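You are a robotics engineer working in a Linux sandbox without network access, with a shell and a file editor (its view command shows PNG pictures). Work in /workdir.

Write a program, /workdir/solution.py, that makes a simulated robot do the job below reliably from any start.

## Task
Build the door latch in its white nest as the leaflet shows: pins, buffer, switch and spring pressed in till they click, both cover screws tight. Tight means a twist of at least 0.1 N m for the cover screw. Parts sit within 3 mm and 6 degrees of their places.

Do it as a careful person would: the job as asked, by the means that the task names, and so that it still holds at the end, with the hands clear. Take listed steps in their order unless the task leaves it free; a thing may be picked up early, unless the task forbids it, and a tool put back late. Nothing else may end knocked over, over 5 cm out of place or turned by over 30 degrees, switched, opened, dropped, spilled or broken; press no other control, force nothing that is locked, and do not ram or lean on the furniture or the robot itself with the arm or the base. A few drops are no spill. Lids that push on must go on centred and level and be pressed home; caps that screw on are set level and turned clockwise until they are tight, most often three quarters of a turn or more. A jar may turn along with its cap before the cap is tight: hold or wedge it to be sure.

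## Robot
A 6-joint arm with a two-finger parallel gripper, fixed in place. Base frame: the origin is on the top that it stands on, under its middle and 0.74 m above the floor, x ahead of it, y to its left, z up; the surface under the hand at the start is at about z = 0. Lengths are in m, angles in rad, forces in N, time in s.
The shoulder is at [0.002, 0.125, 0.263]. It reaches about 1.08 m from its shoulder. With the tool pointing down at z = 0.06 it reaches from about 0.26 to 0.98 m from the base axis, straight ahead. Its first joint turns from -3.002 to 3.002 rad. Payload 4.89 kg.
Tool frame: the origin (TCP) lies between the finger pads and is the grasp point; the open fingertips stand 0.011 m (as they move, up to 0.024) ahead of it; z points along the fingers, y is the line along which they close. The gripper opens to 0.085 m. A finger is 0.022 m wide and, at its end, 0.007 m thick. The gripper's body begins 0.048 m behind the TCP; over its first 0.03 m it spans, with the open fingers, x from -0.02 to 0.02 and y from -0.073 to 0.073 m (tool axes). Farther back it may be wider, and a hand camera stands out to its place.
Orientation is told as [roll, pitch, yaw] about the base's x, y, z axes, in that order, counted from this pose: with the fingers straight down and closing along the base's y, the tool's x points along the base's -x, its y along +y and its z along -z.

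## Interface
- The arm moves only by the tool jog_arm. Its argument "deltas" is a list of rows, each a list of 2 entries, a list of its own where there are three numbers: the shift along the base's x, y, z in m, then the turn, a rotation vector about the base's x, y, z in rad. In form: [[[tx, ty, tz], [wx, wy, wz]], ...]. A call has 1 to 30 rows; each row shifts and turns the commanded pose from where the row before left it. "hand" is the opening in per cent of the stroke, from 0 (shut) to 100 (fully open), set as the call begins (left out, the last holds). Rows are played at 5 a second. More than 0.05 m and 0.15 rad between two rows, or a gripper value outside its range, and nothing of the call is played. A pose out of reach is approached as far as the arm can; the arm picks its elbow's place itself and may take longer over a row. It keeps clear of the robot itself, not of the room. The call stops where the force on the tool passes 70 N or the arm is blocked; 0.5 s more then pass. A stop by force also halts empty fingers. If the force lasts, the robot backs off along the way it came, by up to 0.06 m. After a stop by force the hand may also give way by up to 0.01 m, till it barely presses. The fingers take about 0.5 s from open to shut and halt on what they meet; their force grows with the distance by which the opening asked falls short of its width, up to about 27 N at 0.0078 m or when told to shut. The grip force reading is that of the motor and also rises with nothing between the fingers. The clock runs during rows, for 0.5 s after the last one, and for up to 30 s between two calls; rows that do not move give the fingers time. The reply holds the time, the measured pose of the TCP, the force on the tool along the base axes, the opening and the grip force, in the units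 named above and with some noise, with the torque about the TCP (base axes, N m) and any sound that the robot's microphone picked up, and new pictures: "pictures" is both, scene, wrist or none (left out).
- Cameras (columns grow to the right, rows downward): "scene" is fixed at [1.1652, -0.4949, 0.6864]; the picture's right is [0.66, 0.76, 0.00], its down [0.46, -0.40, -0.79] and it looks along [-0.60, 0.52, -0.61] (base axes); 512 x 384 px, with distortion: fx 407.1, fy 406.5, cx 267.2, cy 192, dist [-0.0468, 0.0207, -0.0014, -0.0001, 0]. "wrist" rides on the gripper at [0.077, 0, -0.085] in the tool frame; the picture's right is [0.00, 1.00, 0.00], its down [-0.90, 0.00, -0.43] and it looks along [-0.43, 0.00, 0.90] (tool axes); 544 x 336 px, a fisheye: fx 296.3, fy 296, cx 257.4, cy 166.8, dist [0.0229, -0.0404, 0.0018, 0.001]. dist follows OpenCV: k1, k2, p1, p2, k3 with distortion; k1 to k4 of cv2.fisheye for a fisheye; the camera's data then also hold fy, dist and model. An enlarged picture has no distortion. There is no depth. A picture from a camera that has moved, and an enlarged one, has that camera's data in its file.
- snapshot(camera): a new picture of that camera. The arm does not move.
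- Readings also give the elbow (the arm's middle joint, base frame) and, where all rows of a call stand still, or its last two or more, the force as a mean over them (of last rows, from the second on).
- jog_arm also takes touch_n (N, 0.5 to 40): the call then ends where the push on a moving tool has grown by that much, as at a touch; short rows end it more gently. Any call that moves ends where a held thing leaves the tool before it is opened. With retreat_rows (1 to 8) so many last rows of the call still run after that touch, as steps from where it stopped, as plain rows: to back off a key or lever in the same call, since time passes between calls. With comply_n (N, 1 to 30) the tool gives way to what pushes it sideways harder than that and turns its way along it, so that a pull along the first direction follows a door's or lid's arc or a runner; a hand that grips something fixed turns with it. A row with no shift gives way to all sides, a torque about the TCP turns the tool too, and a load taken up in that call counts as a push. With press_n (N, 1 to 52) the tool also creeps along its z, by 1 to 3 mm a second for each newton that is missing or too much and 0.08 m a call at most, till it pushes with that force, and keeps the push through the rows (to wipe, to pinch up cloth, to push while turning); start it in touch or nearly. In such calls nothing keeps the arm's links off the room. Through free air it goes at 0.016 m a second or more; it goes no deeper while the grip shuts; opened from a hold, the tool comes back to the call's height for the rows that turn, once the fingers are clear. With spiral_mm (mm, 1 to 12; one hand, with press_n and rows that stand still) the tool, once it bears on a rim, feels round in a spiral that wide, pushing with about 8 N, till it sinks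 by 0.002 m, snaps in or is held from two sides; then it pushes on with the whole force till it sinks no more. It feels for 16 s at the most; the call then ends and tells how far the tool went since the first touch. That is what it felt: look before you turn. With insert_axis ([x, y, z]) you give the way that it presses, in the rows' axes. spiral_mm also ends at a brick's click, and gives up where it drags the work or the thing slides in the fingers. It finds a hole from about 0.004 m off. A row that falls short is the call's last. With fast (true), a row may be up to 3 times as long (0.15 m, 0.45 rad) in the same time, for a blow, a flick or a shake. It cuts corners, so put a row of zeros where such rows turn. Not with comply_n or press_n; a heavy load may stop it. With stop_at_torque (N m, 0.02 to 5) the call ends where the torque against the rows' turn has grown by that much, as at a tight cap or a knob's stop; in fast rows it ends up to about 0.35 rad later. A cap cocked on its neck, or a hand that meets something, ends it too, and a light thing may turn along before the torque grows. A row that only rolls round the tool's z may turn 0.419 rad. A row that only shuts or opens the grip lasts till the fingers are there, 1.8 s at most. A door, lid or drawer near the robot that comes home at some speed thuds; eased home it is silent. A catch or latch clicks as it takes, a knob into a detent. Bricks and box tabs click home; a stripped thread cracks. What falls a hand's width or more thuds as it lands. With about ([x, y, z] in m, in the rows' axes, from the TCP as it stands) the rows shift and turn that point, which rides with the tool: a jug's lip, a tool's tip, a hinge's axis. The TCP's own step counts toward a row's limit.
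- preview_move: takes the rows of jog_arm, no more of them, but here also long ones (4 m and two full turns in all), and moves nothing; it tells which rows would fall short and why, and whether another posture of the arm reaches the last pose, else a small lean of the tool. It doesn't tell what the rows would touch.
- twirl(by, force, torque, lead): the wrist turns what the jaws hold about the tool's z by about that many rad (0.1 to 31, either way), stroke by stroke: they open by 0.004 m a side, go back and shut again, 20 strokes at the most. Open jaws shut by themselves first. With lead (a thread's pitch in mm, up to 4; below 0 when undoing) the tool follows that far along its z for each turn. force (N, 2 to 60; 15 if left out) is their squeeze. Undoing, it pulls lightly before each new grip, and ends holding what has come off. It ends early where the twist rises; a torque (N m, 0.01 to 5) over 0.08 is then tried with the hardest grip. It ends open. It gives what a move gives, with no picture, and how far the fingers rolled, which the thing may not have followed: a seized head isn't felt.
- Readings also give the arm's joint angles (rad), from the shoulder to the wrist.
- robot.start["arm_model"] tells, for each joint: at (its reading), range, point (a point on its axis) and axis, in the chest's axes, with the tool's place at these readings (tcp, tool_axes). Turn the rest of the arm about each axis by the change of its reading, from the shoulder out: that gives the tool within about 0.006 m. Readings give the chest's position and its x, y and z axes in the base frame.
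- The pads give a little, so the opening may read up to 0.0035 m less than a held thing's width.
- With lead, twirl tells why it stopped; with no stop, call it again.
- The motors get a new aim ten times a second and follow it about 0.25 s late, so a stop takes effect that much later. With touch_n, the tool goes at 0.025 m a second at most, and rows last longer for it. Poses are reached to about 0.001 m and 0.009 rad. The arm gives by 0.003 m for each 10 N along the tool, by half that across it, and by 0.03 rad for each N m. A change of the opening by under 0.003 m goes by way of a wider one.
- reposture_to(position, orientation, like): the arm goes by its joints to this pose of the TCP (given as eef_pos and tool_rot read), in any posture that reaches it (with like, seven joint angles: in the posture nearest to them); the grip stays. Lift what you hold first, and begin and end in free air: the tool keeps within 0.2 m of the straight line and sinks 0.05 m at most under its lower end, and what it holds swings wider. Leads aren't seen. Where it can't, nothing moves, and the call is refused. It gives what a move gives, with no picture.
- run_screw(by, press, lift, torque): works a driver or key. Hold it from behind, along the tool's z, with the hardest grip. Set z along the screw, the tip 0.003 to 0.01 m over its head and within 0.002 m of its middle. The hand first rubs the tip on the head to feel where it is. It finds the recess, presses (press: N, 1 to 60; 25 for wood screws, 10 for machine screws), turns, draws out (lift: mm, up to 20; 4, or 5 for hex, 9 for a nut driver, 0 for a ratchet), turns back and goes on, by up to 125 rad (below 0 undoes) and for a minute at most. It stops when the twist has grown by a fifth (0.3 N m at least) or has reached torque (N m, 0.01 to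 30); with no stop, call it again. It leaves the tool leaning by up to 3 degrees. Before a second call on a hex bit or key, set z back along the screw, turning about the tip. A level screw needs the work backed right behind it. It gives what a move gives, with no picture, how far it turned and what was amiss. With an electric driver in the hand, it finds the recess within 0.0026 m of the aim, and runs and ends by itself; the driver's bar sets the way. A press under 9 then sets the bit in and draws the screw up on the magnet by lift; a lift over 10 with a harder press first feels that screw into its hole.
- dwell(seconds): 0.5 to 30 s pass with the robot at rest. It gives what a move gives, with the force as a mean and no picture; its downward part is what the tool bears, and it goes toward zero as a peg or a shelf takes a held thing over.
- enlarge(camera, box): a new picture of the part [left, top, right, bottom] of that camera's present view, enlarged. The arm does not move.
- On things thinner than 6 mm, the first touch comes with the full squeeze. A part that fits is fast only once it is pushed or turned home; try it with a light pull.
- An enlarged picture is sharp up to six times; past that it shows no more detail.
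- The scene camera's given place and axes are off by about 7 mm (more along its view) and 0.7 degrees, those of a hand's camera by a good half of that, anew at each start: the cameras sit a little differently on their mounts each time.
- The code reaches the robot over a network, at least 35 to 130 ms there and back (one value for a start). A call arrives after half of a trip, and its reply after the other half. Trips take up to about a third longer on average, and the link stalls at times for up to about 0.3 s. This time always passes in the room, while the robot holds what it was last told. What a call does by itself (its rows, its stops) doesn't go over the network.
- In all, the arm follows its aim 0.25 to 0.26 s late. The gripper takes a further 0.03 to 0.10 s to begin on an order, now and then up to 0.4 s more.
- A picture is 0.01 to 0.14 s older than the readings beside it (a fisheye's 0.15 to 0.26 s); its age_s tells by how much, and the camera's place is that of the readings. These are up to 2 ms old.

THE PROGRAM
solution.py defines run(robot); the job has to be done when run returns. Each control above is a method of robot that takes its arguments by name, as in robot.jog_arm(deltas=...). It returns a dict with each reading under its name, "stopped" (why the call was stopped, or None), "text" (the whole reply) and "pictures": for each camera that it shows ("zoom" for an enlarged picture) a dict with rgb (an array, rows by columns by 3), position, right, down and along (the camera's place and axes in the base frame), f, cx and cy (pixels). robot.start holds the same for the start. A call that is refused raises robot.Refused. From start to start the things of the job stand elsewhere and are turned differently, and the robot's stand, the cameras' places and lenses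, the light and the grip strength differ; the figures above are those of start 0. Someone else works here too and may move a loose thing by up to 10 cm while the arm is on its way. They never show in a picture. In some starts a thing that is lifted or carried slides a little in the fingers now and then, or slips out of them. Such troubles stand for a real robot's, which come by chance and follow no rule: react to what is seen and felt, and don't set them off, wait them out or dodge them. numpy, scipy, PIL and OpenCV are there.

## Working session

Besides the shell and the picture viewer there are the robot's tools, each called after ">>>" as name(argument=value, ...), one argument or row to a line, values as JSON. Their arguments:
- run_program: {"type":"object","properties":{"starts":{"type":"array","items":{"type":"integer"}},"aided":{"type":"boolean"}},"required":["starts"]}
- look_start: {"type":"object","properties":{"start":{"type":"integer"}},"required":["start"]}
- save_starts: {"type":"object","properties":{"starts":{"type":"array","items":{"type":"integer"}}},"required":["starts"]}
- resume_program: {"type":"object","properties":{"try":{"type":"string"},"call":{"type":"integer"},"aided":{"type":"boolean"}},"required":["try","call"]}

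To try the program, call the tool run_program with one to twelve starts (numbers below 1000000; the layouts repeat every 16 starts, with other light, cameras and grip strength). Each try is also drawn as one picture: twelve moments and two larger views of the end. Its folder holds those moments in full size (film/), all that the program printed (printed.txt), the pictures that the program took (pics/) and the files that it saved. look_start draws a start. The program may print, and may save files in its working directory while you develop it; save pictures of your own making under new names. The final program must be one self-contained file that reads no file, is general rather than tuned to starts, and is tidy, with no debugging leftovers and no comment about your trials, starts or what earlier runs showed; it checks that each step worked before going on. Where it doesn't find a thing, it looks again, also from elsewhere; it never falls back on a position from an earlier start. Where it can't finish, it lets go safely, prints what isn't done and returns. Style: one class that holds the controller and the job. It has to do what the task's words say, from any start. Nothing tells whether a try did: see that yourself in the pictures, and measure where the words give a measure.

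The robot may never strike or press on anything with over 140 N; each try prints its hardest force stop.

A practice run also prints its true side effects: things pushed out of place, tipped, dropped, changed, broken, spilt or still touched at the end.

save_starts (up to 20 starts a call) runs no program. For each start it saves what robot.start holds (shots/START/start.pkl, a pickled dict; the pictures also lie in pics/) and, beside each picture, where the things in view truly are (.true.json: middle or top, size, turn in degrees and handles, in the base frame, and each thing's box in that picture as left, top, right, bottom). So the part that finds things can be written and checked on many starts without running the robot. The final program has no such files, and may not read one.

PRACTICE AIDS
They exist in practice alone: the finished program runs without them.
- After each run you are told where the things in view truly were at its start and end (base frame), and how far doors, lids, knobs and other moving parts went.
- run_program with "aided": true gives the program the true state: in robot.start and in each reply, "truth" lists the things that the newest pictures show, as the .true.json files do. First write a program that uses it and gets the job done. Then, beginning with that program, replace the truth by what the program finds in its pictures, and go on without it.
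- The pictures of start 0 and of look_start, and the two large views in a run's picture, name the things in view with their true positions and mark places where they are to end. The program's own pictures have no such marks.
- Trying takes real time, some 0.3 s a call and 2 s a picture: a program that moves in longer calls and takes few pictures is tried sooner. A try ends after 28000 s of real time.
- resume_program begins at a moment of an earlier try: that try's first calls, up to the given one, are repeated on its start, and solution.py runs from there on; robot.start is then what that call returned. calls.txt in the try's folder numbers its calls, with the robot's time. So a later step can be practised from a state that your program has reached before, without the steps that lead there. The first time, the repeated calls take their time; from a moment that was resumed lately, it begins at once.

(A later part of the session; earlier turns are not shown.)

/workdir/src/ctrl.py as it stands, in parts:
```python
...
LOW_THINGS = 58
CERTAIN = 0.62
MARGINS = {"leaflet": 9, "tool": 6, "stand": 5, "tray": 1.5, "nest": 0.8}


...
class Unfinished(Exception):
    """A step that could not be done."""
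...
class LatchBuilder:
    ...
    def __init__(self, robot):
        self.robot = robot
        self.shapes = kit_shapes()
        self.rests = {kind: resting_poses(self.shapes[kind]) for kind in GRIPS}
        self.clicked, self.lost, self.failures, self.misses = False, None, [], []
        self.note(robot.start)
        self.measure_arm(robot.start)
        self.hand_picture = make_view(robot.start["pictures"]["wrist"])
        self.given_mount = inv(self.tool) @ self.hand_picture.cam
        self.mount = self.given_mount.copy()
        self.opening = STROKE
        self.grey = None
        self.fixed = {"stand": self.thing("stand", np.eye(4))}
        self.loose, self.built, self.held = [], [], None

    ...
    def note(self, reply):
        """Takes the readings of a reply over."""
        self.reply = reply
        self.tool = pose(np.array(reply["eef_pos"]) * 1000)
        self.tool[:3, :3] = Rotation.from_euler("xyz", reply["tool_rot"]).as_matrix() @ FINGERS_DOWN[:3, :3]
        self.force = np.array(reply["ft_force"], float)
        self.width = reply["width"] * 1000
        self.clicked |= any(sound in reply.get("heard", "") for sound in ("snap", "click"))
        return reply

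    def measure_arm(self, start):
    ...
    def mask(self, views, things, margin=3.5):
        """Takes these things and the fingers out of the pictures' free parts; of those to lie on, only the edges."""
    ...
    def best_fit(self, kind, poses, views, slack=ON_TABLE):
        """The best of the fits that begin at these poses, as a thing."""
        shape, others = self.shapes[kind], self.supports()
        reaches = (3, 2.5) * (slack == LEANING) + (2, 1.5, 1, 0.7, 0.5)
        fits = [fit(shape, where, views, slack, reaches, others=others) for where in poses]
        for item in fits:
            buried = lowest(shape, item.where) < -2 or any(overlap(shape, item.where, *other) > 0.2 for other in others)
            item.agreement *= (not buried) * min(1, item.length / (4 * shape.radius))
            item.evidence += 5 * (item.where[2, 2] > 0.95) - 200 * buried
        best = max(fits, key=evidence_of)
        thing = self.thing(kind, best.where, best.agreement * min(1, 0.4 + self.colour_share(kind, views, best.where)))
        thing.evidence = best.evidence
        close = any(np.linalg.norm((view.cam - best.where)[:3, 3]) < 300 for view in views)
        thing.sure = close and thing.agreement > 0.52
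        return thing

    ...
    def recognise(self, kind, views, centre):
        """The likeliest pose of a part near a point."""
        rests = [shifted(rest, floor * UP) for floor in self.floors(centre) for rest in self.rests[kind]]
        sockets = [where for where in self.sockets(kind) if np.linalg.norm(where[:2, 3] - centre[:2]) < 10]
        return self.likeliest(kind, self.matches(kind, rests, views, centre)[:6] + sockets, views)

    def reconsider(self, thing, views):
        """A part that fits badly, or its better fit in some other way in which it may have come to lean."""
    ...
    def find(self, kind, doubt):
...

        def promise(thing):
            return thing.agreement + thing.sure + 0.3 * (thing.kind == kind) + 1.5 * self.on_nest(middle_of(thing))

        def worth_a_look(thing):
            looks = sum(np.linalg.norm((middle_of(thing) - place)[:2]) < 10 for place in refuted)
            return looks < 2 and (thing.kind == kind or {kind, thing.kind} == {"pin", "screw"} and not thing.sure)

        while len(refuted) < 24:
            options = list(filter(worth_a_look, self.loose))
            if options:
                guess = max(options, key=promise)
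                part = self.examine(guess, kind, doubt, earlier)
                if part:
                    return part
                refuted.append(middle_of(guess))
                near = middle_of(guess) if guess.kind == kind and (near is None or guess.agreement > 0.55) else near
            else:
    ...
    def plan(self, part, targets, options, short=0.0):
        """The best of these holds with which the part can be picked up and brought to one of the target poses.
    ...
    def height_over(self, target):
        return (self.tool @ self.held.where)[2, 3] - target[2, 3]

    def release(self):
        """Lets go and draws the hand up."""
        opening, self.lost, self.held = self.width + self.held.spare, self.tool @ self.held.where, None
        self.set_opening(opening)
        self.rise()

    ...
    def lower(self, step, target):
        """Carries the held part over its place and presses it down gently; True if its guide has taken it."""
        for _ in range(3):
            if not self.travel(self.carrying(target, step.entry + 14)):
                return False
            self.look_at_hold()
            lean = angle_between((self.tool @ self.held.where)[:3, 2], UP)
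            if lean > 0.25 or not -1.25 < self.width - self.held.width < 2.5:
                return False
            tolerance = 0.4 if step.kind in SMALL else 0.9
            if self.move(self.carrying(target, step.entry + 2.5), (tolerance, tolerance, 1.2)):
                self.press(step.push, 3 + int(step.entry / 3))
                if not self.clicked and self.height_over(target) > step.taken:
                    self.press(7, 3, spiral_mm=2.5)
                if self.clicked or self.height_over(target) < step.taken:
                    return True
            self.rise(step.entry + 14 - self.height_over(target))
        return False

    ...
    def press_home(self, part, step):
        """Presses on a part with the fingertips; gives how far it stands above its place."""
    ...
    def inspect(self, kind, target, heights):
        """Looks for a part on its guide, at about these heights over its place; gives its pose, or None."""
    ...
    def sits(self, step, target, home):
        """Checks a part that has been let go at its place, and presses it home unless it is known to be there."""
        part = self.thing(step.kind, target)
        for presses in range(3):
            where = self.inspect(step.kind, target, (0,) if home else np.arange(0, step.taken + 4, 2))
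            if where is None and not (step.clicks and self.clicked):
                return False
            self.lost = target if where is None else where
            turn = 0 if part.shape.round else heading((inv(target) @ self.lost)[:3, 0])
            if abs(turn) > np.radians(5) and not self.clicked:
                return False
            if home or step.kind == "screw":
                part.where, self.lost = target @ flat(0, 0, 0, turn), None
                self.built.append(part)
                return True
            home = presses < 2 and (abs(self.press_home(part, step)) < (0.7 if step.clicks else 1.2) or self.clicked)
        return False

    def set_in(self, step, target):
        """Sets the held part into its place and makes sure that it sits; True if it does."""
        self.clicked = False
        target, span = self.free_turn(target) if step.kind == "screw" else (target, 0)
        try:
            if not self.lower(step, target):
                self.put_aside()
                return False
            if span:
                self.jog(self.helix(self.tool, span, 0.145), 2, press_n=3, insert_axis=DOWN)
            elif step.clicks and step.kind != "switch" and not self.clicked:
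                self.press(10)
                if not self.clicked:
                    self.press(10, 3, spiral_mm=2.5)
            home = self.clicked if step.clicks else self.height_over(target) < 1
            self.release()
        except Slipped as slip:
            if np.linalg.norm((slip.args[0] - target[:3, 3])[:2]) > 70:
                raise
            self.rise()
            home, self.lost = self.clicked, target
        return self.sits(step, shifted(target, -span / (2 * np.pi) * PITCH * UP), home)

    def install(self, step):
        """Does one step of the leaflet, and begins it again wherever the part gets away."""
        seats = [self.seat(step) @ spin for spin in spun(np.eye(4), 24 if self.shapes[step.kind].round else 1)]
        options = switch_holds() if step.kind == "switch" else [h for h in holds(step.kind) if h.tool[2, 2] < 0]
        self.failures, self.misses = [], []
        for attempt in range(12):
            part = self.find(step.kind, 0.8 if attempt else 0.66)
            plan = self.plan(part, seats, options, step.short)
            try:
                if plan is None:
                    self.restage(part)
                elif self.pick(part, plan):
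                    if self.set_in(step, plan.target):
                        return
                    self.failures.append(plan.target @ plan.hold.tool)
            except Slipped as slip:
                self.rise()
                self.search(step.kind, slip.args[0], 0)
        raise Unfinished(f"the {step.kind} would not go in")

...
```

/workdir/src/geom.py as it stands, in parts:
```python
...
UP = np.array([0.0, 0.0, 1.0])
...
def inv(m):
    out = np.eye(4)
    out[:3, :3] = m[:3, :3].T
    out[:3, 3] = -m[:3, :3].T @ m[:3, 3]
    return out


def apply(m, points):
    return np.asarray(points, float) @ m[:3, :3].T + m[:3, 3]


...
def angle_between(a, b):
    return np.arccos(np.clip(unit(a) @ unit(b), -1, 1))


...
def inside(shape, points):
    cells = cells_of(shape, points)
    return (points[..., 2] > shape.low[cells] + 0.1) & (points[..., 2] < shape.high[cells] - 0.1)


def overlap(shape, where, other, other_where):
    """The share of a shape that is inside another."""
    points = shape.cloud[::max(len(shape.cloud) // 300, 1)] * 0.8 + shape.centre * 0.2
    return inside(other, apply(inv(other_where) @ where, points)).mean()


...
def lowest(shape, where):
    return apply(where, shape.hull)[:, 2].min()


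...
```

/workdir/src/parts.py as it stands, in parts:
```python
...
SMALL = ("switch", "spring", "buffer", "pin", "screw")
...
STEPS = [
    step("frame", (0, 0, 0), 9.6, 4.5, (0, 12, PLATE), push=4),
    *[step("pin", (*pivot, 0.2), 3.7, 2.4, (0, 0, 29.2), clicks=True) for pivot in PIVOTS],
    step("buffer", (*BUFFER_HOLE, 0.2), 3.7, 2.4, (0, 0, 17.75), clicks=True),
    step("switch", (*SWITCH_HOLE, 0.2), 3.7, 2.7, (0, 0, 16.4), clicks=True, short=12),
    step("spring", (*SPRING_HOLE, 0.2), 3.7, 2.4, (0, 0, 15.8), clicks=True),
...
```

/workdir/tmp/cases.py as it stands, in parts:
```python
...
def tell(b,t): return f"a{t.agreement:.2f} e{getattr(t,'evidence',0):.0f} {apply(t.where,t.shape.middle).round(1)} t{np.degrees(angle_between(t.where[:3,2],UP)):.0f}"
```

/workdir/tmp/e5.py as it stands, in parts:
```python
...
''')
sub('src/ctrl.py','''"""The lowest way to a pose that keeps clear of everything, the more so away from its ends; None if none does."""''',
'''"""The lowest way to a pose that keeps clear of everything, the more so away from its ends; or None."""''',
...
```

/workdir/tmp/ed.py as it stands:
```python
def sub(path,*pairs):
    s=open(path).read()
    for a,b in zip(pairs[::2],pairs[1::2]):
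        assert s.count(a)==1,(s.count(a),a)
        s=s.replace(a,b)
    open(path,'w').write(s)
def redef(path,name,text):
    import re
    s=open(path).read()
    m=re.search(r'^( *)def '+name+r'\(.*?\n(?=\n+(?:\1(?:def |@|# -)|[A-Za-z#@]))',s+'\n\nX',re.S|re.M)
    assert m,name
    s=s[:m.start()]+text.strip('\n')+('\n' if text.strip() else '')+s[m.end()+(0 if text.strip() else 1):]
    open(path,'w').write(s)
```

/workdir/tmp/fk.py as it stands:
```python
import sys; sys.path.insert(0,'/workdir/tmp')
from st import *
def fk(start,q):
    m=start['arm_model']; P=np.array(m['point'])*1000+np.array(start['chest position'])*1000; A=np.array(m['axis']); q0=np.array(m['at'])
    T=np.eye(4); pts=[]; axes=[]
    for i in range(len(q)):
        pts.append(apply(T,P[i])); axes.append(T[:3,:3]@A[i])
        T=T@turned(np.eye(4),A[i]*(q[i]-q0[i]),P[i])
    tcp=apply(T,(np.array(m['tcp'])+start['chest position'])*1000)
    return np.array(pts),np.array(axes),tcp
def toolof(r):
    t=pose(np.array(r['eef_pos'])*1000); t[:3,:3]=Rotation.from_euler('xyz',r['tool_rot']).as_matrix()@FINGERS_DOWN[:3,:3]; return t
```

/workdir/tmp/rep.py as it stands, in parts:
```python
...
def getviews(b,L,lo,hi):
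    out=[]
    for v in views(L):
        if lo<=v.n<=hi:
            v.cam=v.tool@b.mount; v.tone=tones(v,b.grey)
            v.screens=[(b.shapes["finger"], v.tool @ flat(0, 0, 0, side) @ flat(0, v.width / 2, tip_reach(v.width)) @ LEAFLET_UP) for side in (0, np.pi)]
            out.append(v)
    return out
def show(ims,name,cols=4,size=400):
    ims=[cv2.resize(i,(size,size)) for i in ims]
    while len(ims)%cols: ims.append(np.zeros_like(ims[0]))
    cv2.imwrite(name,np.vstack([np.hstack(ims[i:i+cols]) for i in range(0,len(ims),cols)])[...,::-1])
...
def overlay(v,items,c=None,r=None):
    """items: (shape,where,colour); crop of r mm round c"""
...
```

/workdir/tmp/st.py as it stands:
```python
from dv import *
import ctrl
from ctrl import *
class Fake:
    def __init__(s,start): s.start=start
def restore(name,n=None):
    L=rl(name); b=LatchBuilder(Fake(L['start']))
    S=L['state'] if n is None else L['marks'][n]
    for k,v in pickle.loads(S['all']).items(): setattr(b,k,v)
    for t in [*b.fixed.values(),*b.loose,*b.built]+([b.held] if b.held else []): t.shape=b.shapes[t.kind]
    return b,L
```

```bash
cd /workdir; for r in 041_start76 041_start85 040_start65 040_start73; do echo == $r; grep -B7 -A4 "pop" runs/$r/trace.txt | grep -v "MARK\|TOUCH" | cut -c1-150 | head -13; done; echo; grep -n "lever" runs/041_start77/trace.txt | grep -v MARK | tail -5 | cut -c1-200; grep -A14 "find lever" runs/041_start77/trace.txt | tail -14 | cut -c1-200
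```

```text
== 041_start76
[330 902s] find switch 481.07 63.85 -0.03 /-0.0 0.0 -0.3; 0.85 t0 {'centre': [0.481, 0.061, 0.008], 'yaw': 0.0, 'tilt': 0, 'foot_top_z': [0.0, 0.017]}
[330 902s] plan switch 1 (4.0, '0.00 -11.00 35.16 /127.3 127.3 0.0;', 30.5) 
[339 922s] close_on True 22.0 21.5 -0.16 0.10 -0.17 /-0.1 0.3 -0.3; 
[340 924s] pick True 22.0 
[342 927s] look_at_hold -0.31 -0.35 0.07 /0.1 -1.4 -0.3; 0.89 
[347 934s]     jog_arm {'press_n': 6.0, 'insert_axis': [0, 0, -1]} | heard: snap F [-1.8, 0.6, 6.3] w 0.022
[347 934s] lower True 0.05 -0.25 0.18 /0.0 -0.3 0.1; [-1.8  0.6  6.3] True 
[348 936s]     jog_arm {} | heard: pop F [0.6, -0.2, 0.1] w 0.0252
[350 938s] inspect -0.25 0.41 1.19 /-0.4 0.1 -0.5; {'centre': [0.572, 0.29, 0.03], 'yaw': 0.0, 'tilt': 0, 'foot_top_z': [0.022, 0.038]} 
[350 938s] sits True 
[350 938s] set_in True 
[350 938s] install DONE switch real 2393 cpu 380 cpu36
== 041_start85
[257 784s] find pin 282.81 -403.44 6.45 /58.1 80.6 -36.1; 0.8 t97 {'centre': [0.29, -0.416, 0.006], 'yaw': -117.0, 'tilt': 97, 'foot_top_z': [-0.004, 
[257 784s] plan pin 24 (20.2, '-22.41 0.00 29.10 /0.0 135.0 0.0;', 19) 
[264 811s] close_on True 10.0 10 0.14 -0.53 0.07 /0.1 0.4 -0.4; 
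[265 813s] pick True 10.0 
[267 818s] look_at_hold 1.16 0.37 -0.10 /-0.9 2.6 0.8; 0.81 cpu2
[270 824s] lower True -0.08 0.08 0.03 /-0.3 -0.1 -0.3; [-1.3 -2.4  2.5] False cpu2
[271 825s]     jog_arm {'press_n': 10, 'insert_axis': [0, 0, -1]} | heard: snap F [-0.8, -5.4, 11.4] w 0.01
[272 827s]     jog_arm {} | heard: pop F [0.7, 0.9, -0.7] w 0.0146
[274 829s] inspect -0.05 0.52 -0.23 /0.0 0.0 0.0; {'centre': [0.466, -0.281, 0.035], 'yaw': 128.0, 'tilt': 0, 'foot_top_z': [0.02, 0.05]} 
[274 829s] sits True 
[274 829s] set_in True cpu2
[274 829s] install DONE pin real 2385 cpu 388 cpu181
== 040_start65
[696 1809s] install DONE lever real 2963 cpu 486 cpu4
[698 1812s] find cover 526.72 308.83 -0.02 /-0.0 0.0 -56.7; 0.84 t0 {'centre': [0.535, 0.314, 0.009], 'yaw': -57.0, 'tilt': 0, 'foot_top_z': [0.0, 0.0
[698 1812s] plan cover 1 (-0.1, '-4.00 17.05 29.13 /0.0 180.0 0.0;', 14.5) 
[705 1828s] close_on True 5.7 5.5 0.01 -0.37 -0.20 /-0.2 0.3 -0.1; 
[706 1830s] pick True 5.7 
[708 1834s] DROP cover 449.61 171.34 83.21 /4.6 1.4 -0.2;
[709 1835s]     jog_arm {} | heard: pop F [-0.3, -0.8, 0.9] w 0.018
[712 1838s] inspect -0.24 0.19 -0.75 /0.4 -0.0 -1.0; {'centre': [0.45, 0.179, 0.052], 'yaw': -1.0, 'tilt': 0, 'foot_top_z': [0.043, 0.06]} 
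[715 1845s]     jog_arm {'touch_n': 4} | stopped in row 7: the force on the tool changed by as much as was asked; the commanded pose now lies on the r
[717 1848s] press_home 0.26 False 
[718 1848s] inspect -0.23 0.17 -0.44 /0.2 -1.1 -1.1; {'centre': [0.45, 0.179, 0.051], 'yaw': -1.0, 'tilt': 0, 'foot_top_z': [0.043, 0.06]} 
== 040_start73
[578 1680s] plan claw 12 None 
[578 1680s] plan claw 2 None 
[578 1680s] plan claw 3 None 
[578 1680s] plan claw 2 None 
[578 1680s] plan claw 2 None 
[578 1680s] plan claw 12 None 
[578 1680s] plan claw 2 (16.1, '7.12 -2.61 -10.83 /-15.6 39.7 123.9;', np.float64(60.46619072780396)) 
[584 1719s]     jog_arm {} | heard: pop F [15.6, -4.6, 0.4] w 0.0247
[584 1719s] close_on True 24.7 51.46619072780396 -0.51 -5.49 -1.81 /1.3 0.3 -0.0; 
[585 1721s] pick True 23.9 
[587 1727s]     jog_arm {'touch_n': 3} | stopped in row 9: the force on the tool changed by as much as was asked; the commanded pose now lies on the r
[589 1730s] set_down None 
--

347:[611 1760s] reconsider lever 2 0.54 -> 0.89 577.54 279.83 37.09 /-7.0 9.9 7.1; cpu51
348:[611 1760s] examine lever 0.61 [591. 280.  45.] -> 0.89 cpu53
349:[611 1760s] find lever 577.54 279.83 37.09 /-7.0 9.9 7.1; 0.89 t12 {'centre': [0.601, 0.273, 0.046], 'yaw': 6.0, 'tilt': 12, 'foot_top_z': [0.028, 0.064]} cpu53
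350:[611 1760s] plan lever 1 (6.4, '46.00 -23.20 31.20 /15.7 179.3 0.0;', 21) 
359:[626 1818s] install DONE lever real 4636 cpu 776 cpu201
[611 1760s] plan lever 1 (6.4, '46.00 -23.20 31.20 /15.7 179.3 0.0;', 21) 
[617 1803s] close_on True 11.9 12 -0.31 -0.20 0.23 /-0.0 0.1 -0.1; 
[618 1804s] pick True 11.9 
[620 1806s] look_at_hold 0.33 0.57 -1.02 /0.1 2.1 0.7; 0.92 
[623 1814s]     jog_arm {'press_n': 7, 'insert_axis': [0, 0, -1], 'spiral_mm': 2.5} | the tool went since the first touch: [0.0022, 0.0007, -0.0065] / stopped in row 3: it sank and bears again, or is 
[623 1814s] lower True -0.34 0.03 0.56 /0.2 6.1 0.7; [ 0.7 -0.1  1. ] False 
[626 1818s] inspect 0.30 0.76 0.65 /0.3 0.3 -1.1; {'centre': [0.601, 0.272, 0.046], 'yaw': 3.0, 'tilt': 14, 'foot_top_z': [0.027, 0.065]} 
[626 1818s] sits True 
[626 1818s] set_in True 
[626 1818s] install DONE lever real 4636 cpu 776 cpu201
[626 1818s] MARK find cover real 4636 cpu 776
[628 1822s] examine cover 0.91 [412.  51.   8.] -> 0.78 
[628 1822s] find cover 406.97 42.79 -0.00 /0.0 0.0 -33.8; 0.78 t0 {'centre': [0.412, 0.05, 0.009], 'yaw': -33.0, 'tilt': 0, 'foot_top_z': [0.0, 0.017]} 
[628 1822s] plan cover 1 (-0.2, '-4.00 17.05 29.13 /0.0 180.0 0.0;', 14.5) 
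```

```bash
cd /workdir; export OMP_NUM_THREADS=1 OPENBLAS_NUM_THREADS=1; for d in runs/039* runs/041*; do echo -n "$(grep -c 'heard: snap' $d/trace.txt)/$(grep -c 'pop' $d/trace.txt) "; done; echo; for d in runs/040* runs/041*; do grep -E "install DONE|install UNF" $d/trace.txt | awk '{t=$2; sub(/s\]/,"",t); if(t-p>450 && p>0) printf "%s:%s:%d ", $4,$5,t-p; p=t}'; done; echo; python3 - <<'E'
import sys; sys.path.insert(0,'tmp')
from rep import *
for r in ['041_start76','039_start48']:
    b,L=restore(r,None)
    print({(name,tuple(sorted(k for k in rr if k in('heard','clock')))) for n,name,k,rr in L['calls']}, {repr(rr['heard']) for n,name,k,rr in L['calls'] if 'heard' in rr}, L['start'].get('clock'))
E
grep -h "lower True" runs/039*/trace.txt | grep -v "True *$" | awk '{split($8,a,"/"); l=sqrt(a[2]^2+$9^2); if(l>2.2) print l,$0}' | cut -c1-110 | head -20; cat tmp/cases.py | head -30; cat tmp/x5.py
```

```text
5/0 5/0 5/0 5/0 5/0 5/0 5/0 5/0 5/0 5/0 5/0 5/0 6/1 5/0 4/0 5/0 5/0 5/0 4/0 5/0 3/1 6/1 4/0 5/0 
UNFINISHED:no:473 DONE:switch:785 DONE:switch:612 DONE:cover:691 DONE:lever:629 UNFINISHED:no:519 DONE:buffer:541 UNFINISHED:no:520 UNFINISHED:the:1080 UNFINISHED:no:741 UNFINISHED:no:2012 UNFINISHED:no:1543 UNFINISHED:the:693 
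{('jog_arm', ('clock', 'heard')), ('jog_arm', ('clock',)), ('snapshot', ()), ('enlarge', ())} {"'pop'", "'snap'"} 0.0
{('jog_arm', ('clock', 'heard')), ('jog_arm', ('clock',)), ('snapshot', ()), ('enlarge', ())} {"'snap'"} 0.0
2.20907 [170 369s] lower True -0.35 -0.01 -1.04 /-2.2 0.2 -0.5; [6.3 1.1 5.2] False 
import sys; sys.path.insert(0,'/workdir/tmp')
from rep import *
import time
def cases(name,which=None):
    S=pickle.load(open(f'/workdir/tmp/{name}.pkl','rb')); b=None
    for i,s in enumerate(S):
        if which is not None and i not in which: continue
        b=b or LatchBuilder(Fake(s['start'])); b.measure_arm(s['start'])
        for k,v in pickle.loads(s['S']['all']).items(): setattr(b,k,v)
        for t in [*b.fixed.values(),*b.loose,*b.built]+([b.held] if b.held else []): t.shape=b.shapes[t.kind]
        for v in s['V']: v.screens=[(b.shapes['finger'],w) for w in v.screens]
        yield i,b,s
def tell(b,t): return f"a{t.agreement:.2f} e{getattr(t,'evidence',0):.0f} {apply(t.where,t.shape.middle).round(1)} t{np.degrees(angle_between(t.where[:3,2],UP)):.0f}"
from cases import *
ims=[]
for i,b,s in cases('set1',eval(sys.argv[1])):
    V,kind,c=s['V'],s['kind'],s['c']; b.loose=[]
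    b.mask(V,[*b.fixed.values(),*b.built]); b.rests={k:resting_poses(b.shapes[k]) for k in GRIPS}; t0=time.time()
    t=b.recognise(kind,V,c+(2,-2,0)); t1=time.time()
    r=b.reconsider(t,V)
    print(i,s['run'],kind,c,'|',tell(b,t),'|',tell(b,r),round(t1-t0),round(time.time()-t1),flush=True)
    for v in V[:2]:
        im=overlay(v,[(r.shape,r.where,(255,0,0))],c,r.shape.radius+8); cv2.putText(im,str(i),(5,25),0,0.9,(255,255,0),2); ims.append(im)
show(ims[:24],'tmp/a.png',6,270)
```

```bash
cd /workdir; cp -r src tmp/src_bak10; export OMP_NUM_THREADS=1 OPENBLAS_NUM_THREADS=1; python3 - <<'E'
import sys; sys.path.insert(0,'tmp')
from ed import *
p='src/ctrl.py'
sub(p,
'''CERTAIN = 0.62
''','''CERTAIN = 0.62
PATIENCE = 900  # seconds that one step of the leaflet may take
''',
'''        self.clicked, self.lost, self.failures, self.misses = False, None, [], []
''','''        self.clicks, self.lost, self.failures, self.misses, self.deadline = 0, None, [], [], np.inf
''',
'''        self.clicked |= any(sound in reply.get("heard", "") for sound in ("snap", "click"))
        return reply
''','''        heard = reply.get("heard", "")
        self.clicks += heard.count("snap") + heard.count("click") - heard.count("pop")

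    def snapped(self):
        """The built parts that are held by a click, each with its step."""
        return [(part, step) for part, step in zip(self.built, STEPS) if step.clicks]

    @property
    def clicked(self):
        """Whether the part that is being set in has clicked, and has not popped out again."""
        return self.clicks > len(self.snapped())
''',
'''            buried = lowest(shape, item.where) < -2 or any(overlap(shape, item.where, *other) > 0.2 for other in others)
''','''            buried = lowest(shape, item.where) < -2 or any(overlap(shape, item.where, *other) > 0.2 for other in others)
            buried |= kind in SMALL and any(inside(t.shape, apply(inv(t.where) @ item.where, 1.5 * UP))
                                            for t in self.built)
''',
'''        while len(refuted) < 24:
''','''        while len(refuted) < 24 and self.reply["clock"] < self.deadline:
''',
'''        for presses in range(3):
            where = self.inspect(step.kind, target, (0,) if home else np.arange(0, step.taken + 4, 2))
            if where is None and not (step.clicks and self.clicked):
''','''        for presses in range(3):
            home = self.clicked if step.clicks else home
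            where = self.inspect(step.kind, target, (0,) if home else np.arange(0, step.taken + 4, 2))
            if where is None and not self.clicked:
''',
'''            home = presses < 2 and (abs(self.press_home(part, step)) < (0.7 if step.clicks else 1.2) or self.clicked)
        return False
''','''            home = presses < 2 and abs(self.press_home(part, step)) < 1.2
        return False

    def secure(self):
        """Presses on the parts that had clicked in, the last one first, while one of them has popped out."""
        parts = self.snapped()
        for part, step in parts[::-1]:
            if self.clicks < len(parts):
                self.press_home(part, step)
        if self.clicks < len(parts):
            raise Unfinished("a part that has popped out would not click in again")
        self.clicks = len(parts)
''',
'''        self.clicked = False
        target, span''','''        target, span''',
'''            home = self.clicked if step.clicks else self.height_over(target) < 1
''','''            home = self.height_over(target) < 1 and self.lean() < 0.045
''',
'''            home, self.lost = self.clicked, target
''','''            home, self.lost = False, target
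''',
'''            lean = angle_between((self.tool @ self.held.where)[:3, 2], UP)
            if lean > 0.25 or''','''            if self.lean() > 0.25 or''',
'''    def release(self):
''','''    def lean(self):
        return angle_between((self.tool @ self.held.where)[:3, 2], UP)

    def release(self):
''',
'''        self.failures, self.misses = [], []
        for attempt in range(12):''','''        self.failures, self.misses, self.deadline = [], [], self.reply["clock"] + PATIENCE
        for attempt in range(12):''',
'''                    if self.set_in(step, plan.target):
                        return
''','''                    if self.set_in(step, plan.target):
                        return self.secure()
''')
E
grep -n "self.note(" src/*.py; for r in 78 82 84; do grep -n "find spring\|reconsider spring" runs/041_start$r/trace.txt | grep -v MARK | cut -c1-190; done; cat tmp/rep.py
```

```text
src/ctrl.py:32:        self.note(robot.start)
src/ctrl.py:165:            self.note(self.robot.jog_arm(deltas=rows[first:first + 30], hand=self.opening / STROKE * 100, **options))
189:[364 1028s] reconsider spring 2 0.58 -> 0.95 688.94 98.98 -1.22 /-14.5 -4.0 -144.2; cpu9
191:[364 1028s] find spring 688.94 98.98 -1.22 /-14.5 -4.0 -144.2; 0.95 t11 {'centre': [0.697, 0.104, 0.007], 'yaw': -144.0, 'tilt': 11, 'foot_top_z': [-0.004, 0.017]} cpu12
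201:[393 1109s] reconsider spring 2 0.79 -> 0.91 617.97 217.54 19.83 /1.4 -7.6 19.6; cpu26
203:[393 1109s] find spring 617.97 217.54 19.83 /1.4 -7.6 19.6; 0.91 t8 {'centre': [0.61, 0.212, 0.03], 'yaw': 19.0, 'tilt': 90, 'foot_top_z': [0.022, 0.037]} cpu33
169:[338 907s] find spring 544.61 112.62 0.37 /-1.3 -11.5 -13.3; 0.67 t12 {'centre': [0.535, 0.115, 0.007], 'yaw': -13.0, 'tilt': 11, 'foot_top_z': [-0.004, 0.017]} cpu2
178:[362 959s] reconsider spring 2 0.71 -> 0.87 548.15 201.37 18.36 /-0.1 -0.5 22.4; cpu14
180:[362 959s] find spring 548.15 201.37 18.36 /-0.1 -0.5 22.4; 0.87 t1 {'centre': [0.54, 0.2, 0.03], 'yaw': 22.0, 'tilt': 90, 'foot_top_z': [0.024, 0.036]} cpu19
227:[491 1399s] find spring 719.16 -105.73 0.36 /10.4 -8.3 102.3; 0.77 t12 {'centre': [0.721, -0.115, 0.007], 'yaw': 102.0, 'tilt': 11, 'foot_top_z': [-0.004, 0.017]} cpu2
237:[519 1464s] reconsider spring 2 0.76 -> 0.81 660.63 71.47 19.13 /0.5 1.5 -3.8; cpu14
239:[519 1464s] find spring 660.63 71.47 19.13 /0.5 1.5 -3.8; 0.81 t2 {'centre': [0.653, 0.074, 0.03], 'yaw': -3.0, 'tilt': 90, 'foot_top_z': [0.024, 0.036]} cpu22
import sys; sys.path.insert(0,'/workdir/tmp')
from fk import *
def getviews(b,L,lo,hi):
    out=[]
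    for v in views(L):
        if lo<=v.n<=hi:
            v.cam=v.tool@b.mount; v.tone=tones(v,b.grey)
            v.screens=[(b.shapes["finger"], v.tool @ flat(0, 0, 0, side) @ flat(0, v.width / 2, tip_reach(v.width)) @ LEAFLET_UP) for side in (0, np.pi)]
            out.append(v)
    return out
def show(ims,name,cols=4,size=400):
    ims=[cv2.resize(i,(size,size)) for i in ims]
    while len(ims)%cols: ims.append(np.zeros_like(ims[0]))
    cv2.imwrite(name,np.vstack([np.hstack(ims[i:i+cols]) for i in range(0,len(ims),cols)])[...,::-1])
def world(b): return ' '.join(f"{t.kind}:{t.agreement:.2f}{'!' if t.sure else ''}@{t.where[0,3]:.0f},{t.where[1,3]:.0f}"+(f"(t{np.degrees(angle_between(t.where[:3,2],UP)):.0f})" if t.where[2,2]<0.99 else '') for t in b.loose)
def overlay(v,items,c=None,r=None):
    """items: (shape,where,colour); crop of r mm round c"""
    k=3; im=v.rgb
    if c is not None:
        u=project(v,np.array(c,float)); R=max(int(r*pixels_per_mm(v,np.array(c,float))),10); k=500/(2*R)
        M=np.array([[k,0,250-k*u[0]],[0,k,250-k*u[1]]]); im=cv2.warpAffine(im,M,(500,500),flags=cv2.INTER_CUBIC)
    else:
        k=500/len(im); M=np.array([[k,0,0],[0,k,0]]); im=cv2.warpAffine(im,M,(500,500),flags=cv2.INTER_AREA)
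    im=np.clip((im/255.)**0.75*255,0,255).astype(np.uint8)
    for sh,w,col in items:
        for u in project(v,apply(w,visible_edges(sh,w,v.cam[:3,3])[0]))@M[:,:2].T+M[:,2]: cv2.circle(im,(int(u[0]),int(u[1])),1,col,-1)
    return im
```

```bash
cd /workdir; export OMP_NUM_THREADS=1 OPENBLAS_NUM_THREADS=1; cat > tmp/y2.py <<'E'
import sys; sys.path.insert(0,'tmp')
from rep import *
from cases import tell
ims=[]
for run,hi,c in (('041_start78',393,(610,212,30)),('041_start82',362,(540,200,30)),('041_start84',519,(653,74,30))):
    b,L=restore(run,None)
    m=max(k for k in L['marks'] if k<hi); 
    for k,v in pickle.loads(L['marks'][m]['all']).items(): setattr(b,k,v)
    for t in [*b.fixed.values(),*b.loose,*b.built]: t.shape=b.shapes[t.kind]
    V=getviews(b,L,hi-3,hi)[-2:]; b.loose=[]
    b.mask(V,[*b.fixed.values(),*b.built]); c=np.array(c,float)
    t=b.recognise('spring',V,c); r=b.reconsider(t,V)
    print(run,len(b.built),tell(b,t),'|',tell(b,r))
    ims+=[overlay(v,[(r.shape,r.where,(255,0,0))],c,24) for v in V]
show(ims,'tmp/a.png',3,400)
E
python3 tmp/y2.py
```

```text
Traceback (most recent call last):
  File "/workdir/tmp/y2.py", line 6, in <module>
    b,L=restore(run,None)
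        ~~~~~~~^^^^^^^^^^
  File "/workdir/tmp/st.py", line 9, in restore
    for k,v in pickle.loads(S['all']).items(): setattr(b,k,v)
                                               ~~~~~~~^^^^^^^
AttributeError: property 'clicked' of 'LatchBuilder' object has no setter
```

View /workdir/tmp/a.png

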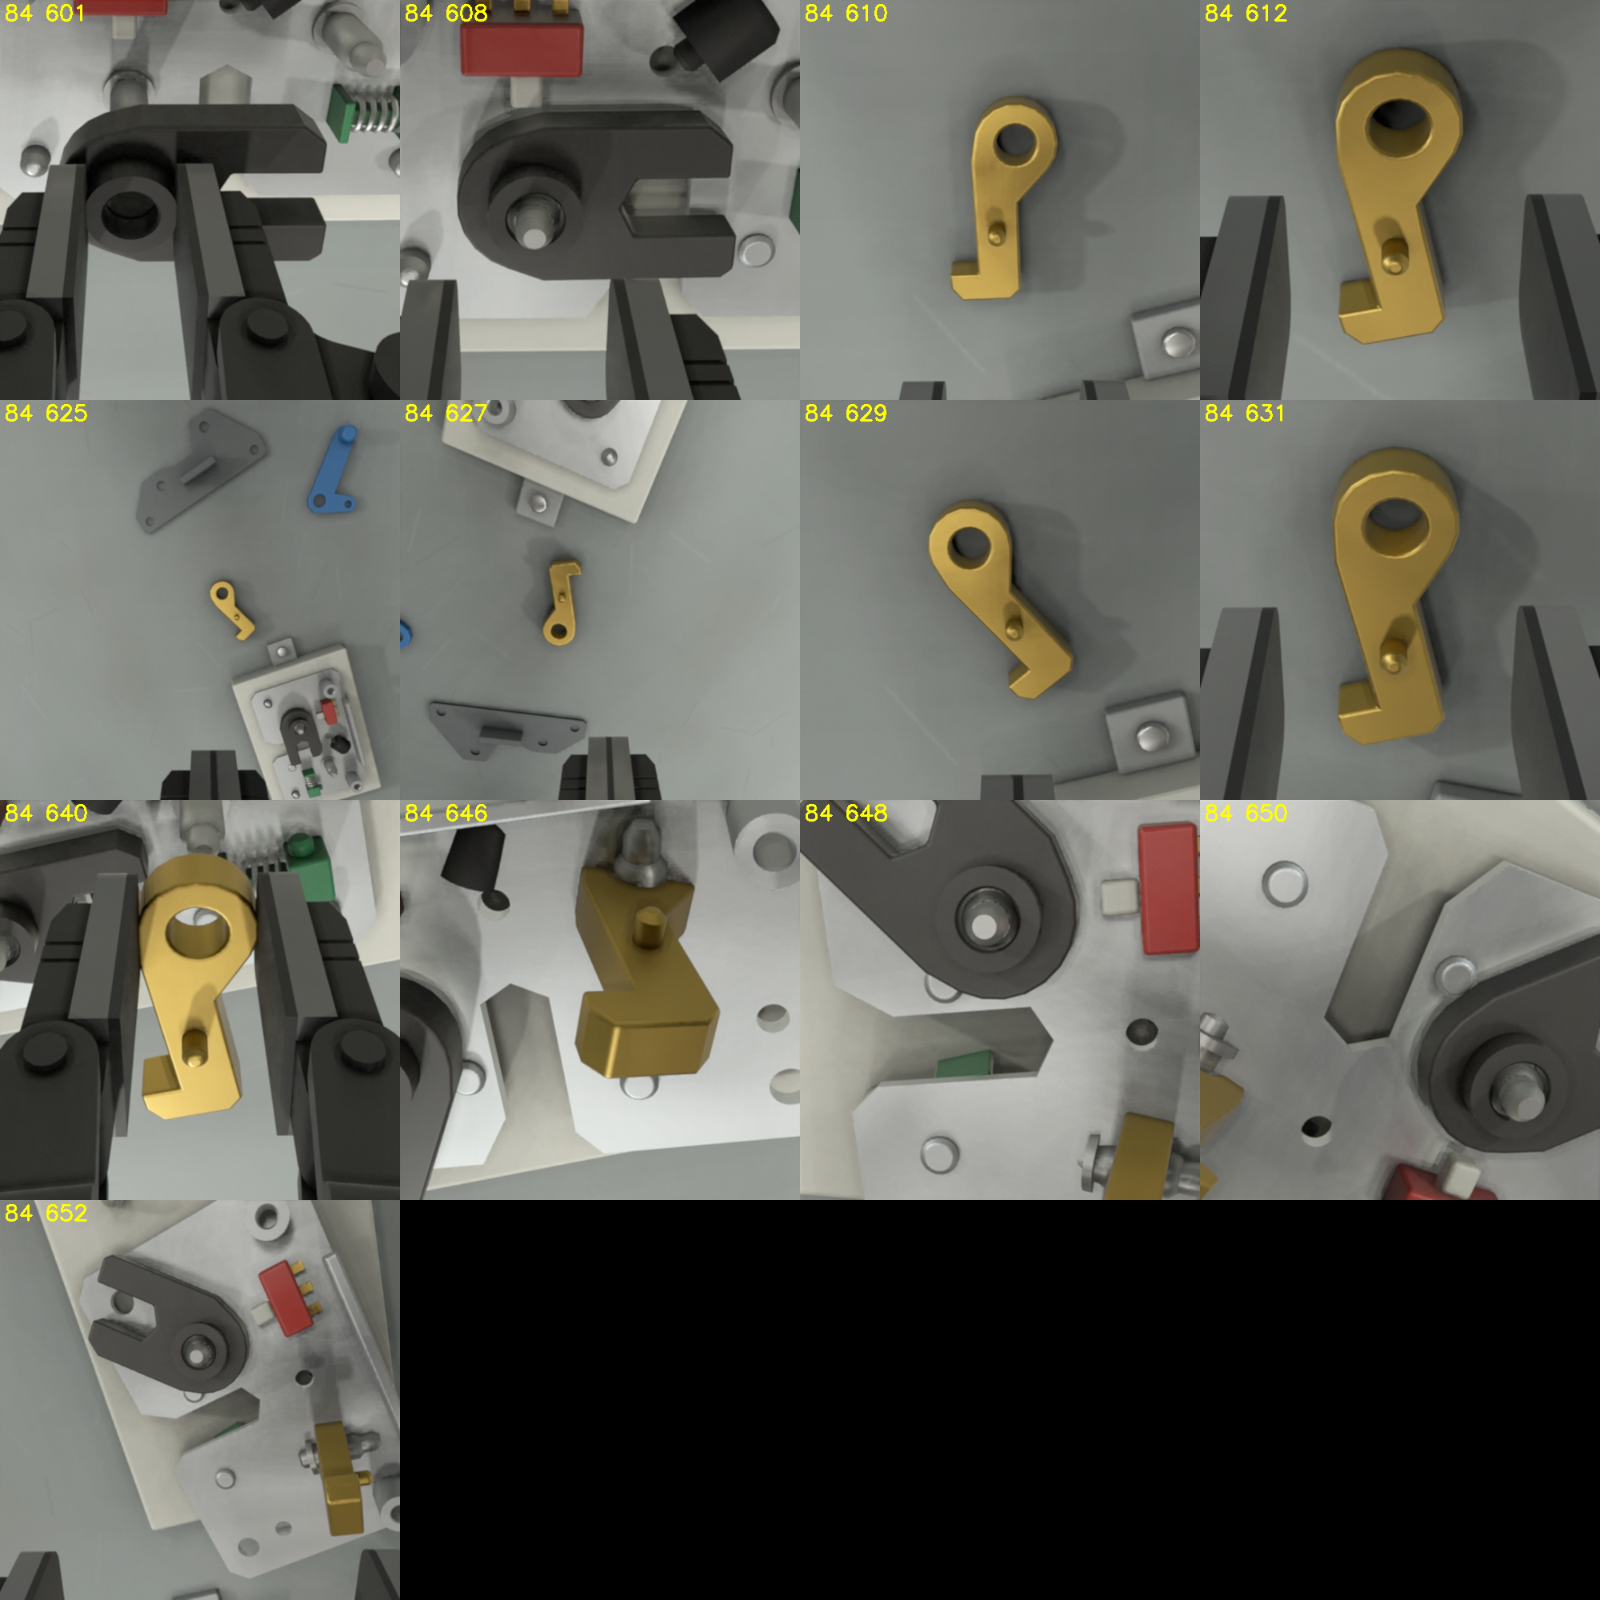

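```bash
cd /workdir; export OMP_NUM_THREADS=1 OPENBLAS_NUM_THREADS=1; sed -i "s/: setattr(b,k,v)/: vars(b)[k]=v/" tmp/st.py tmp/y2.py tmp/cases.py; python3 tmp/y2.py
```

```text
041_start78 5 a0.79 e46 [609.4 212.8  28.8] t86 | a0.79 e46 [609.4 212.8  28.8] t86
041_start82 5 a0.75 e37 [539.6 200.1  28.3] t90 | a0.87 e49 [540.4 198.2  26.3] t1
041_start84 5 a0.79 e44 [652.7  73.9  29.4] t88 | a0.79 e44 [652.7  73.9  29.4] t88
```

```bash
cd /workdir; export OMP_NUM_THREADS=1 OPENBLAS_NUM_THREADS=1; sed -i 's/apply(inv(t.where) @ item.where, 1.5 \* UP))/apply(inv(t.where) @ item.where, (UP, 3.5 * UP))).any()/' src/ctrl.py; grep -n -A2 "buried |=" src/ctrl.py; python3 tmp/y2.py
```

```text
470:            buried |= kind in SMALL and any(inside(t.shape, apply(inv(t.where) @ item.where, (UP, 3.5 * UP))).any()
471-                                            for t in self.built)
472-            item.agreement *= (not buried) * min(1, item.length / (4 * shape.radius))
041_start78 5 a0.79 e46 [609.4 212.8  28.8] t86 | a0.79 e46 [609.4 212.8  28.8] t86
041_start82 5 a0.75 e37 [539.6 200.1  28.3] t90 | a0.75 e37 [539.6 200.1  28.3] t90
041_start84 5 a0.79 e44 [652.7  73.9  29.4] t88 | a0.79 e44 [652.7  73.9  29.4] t88
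```

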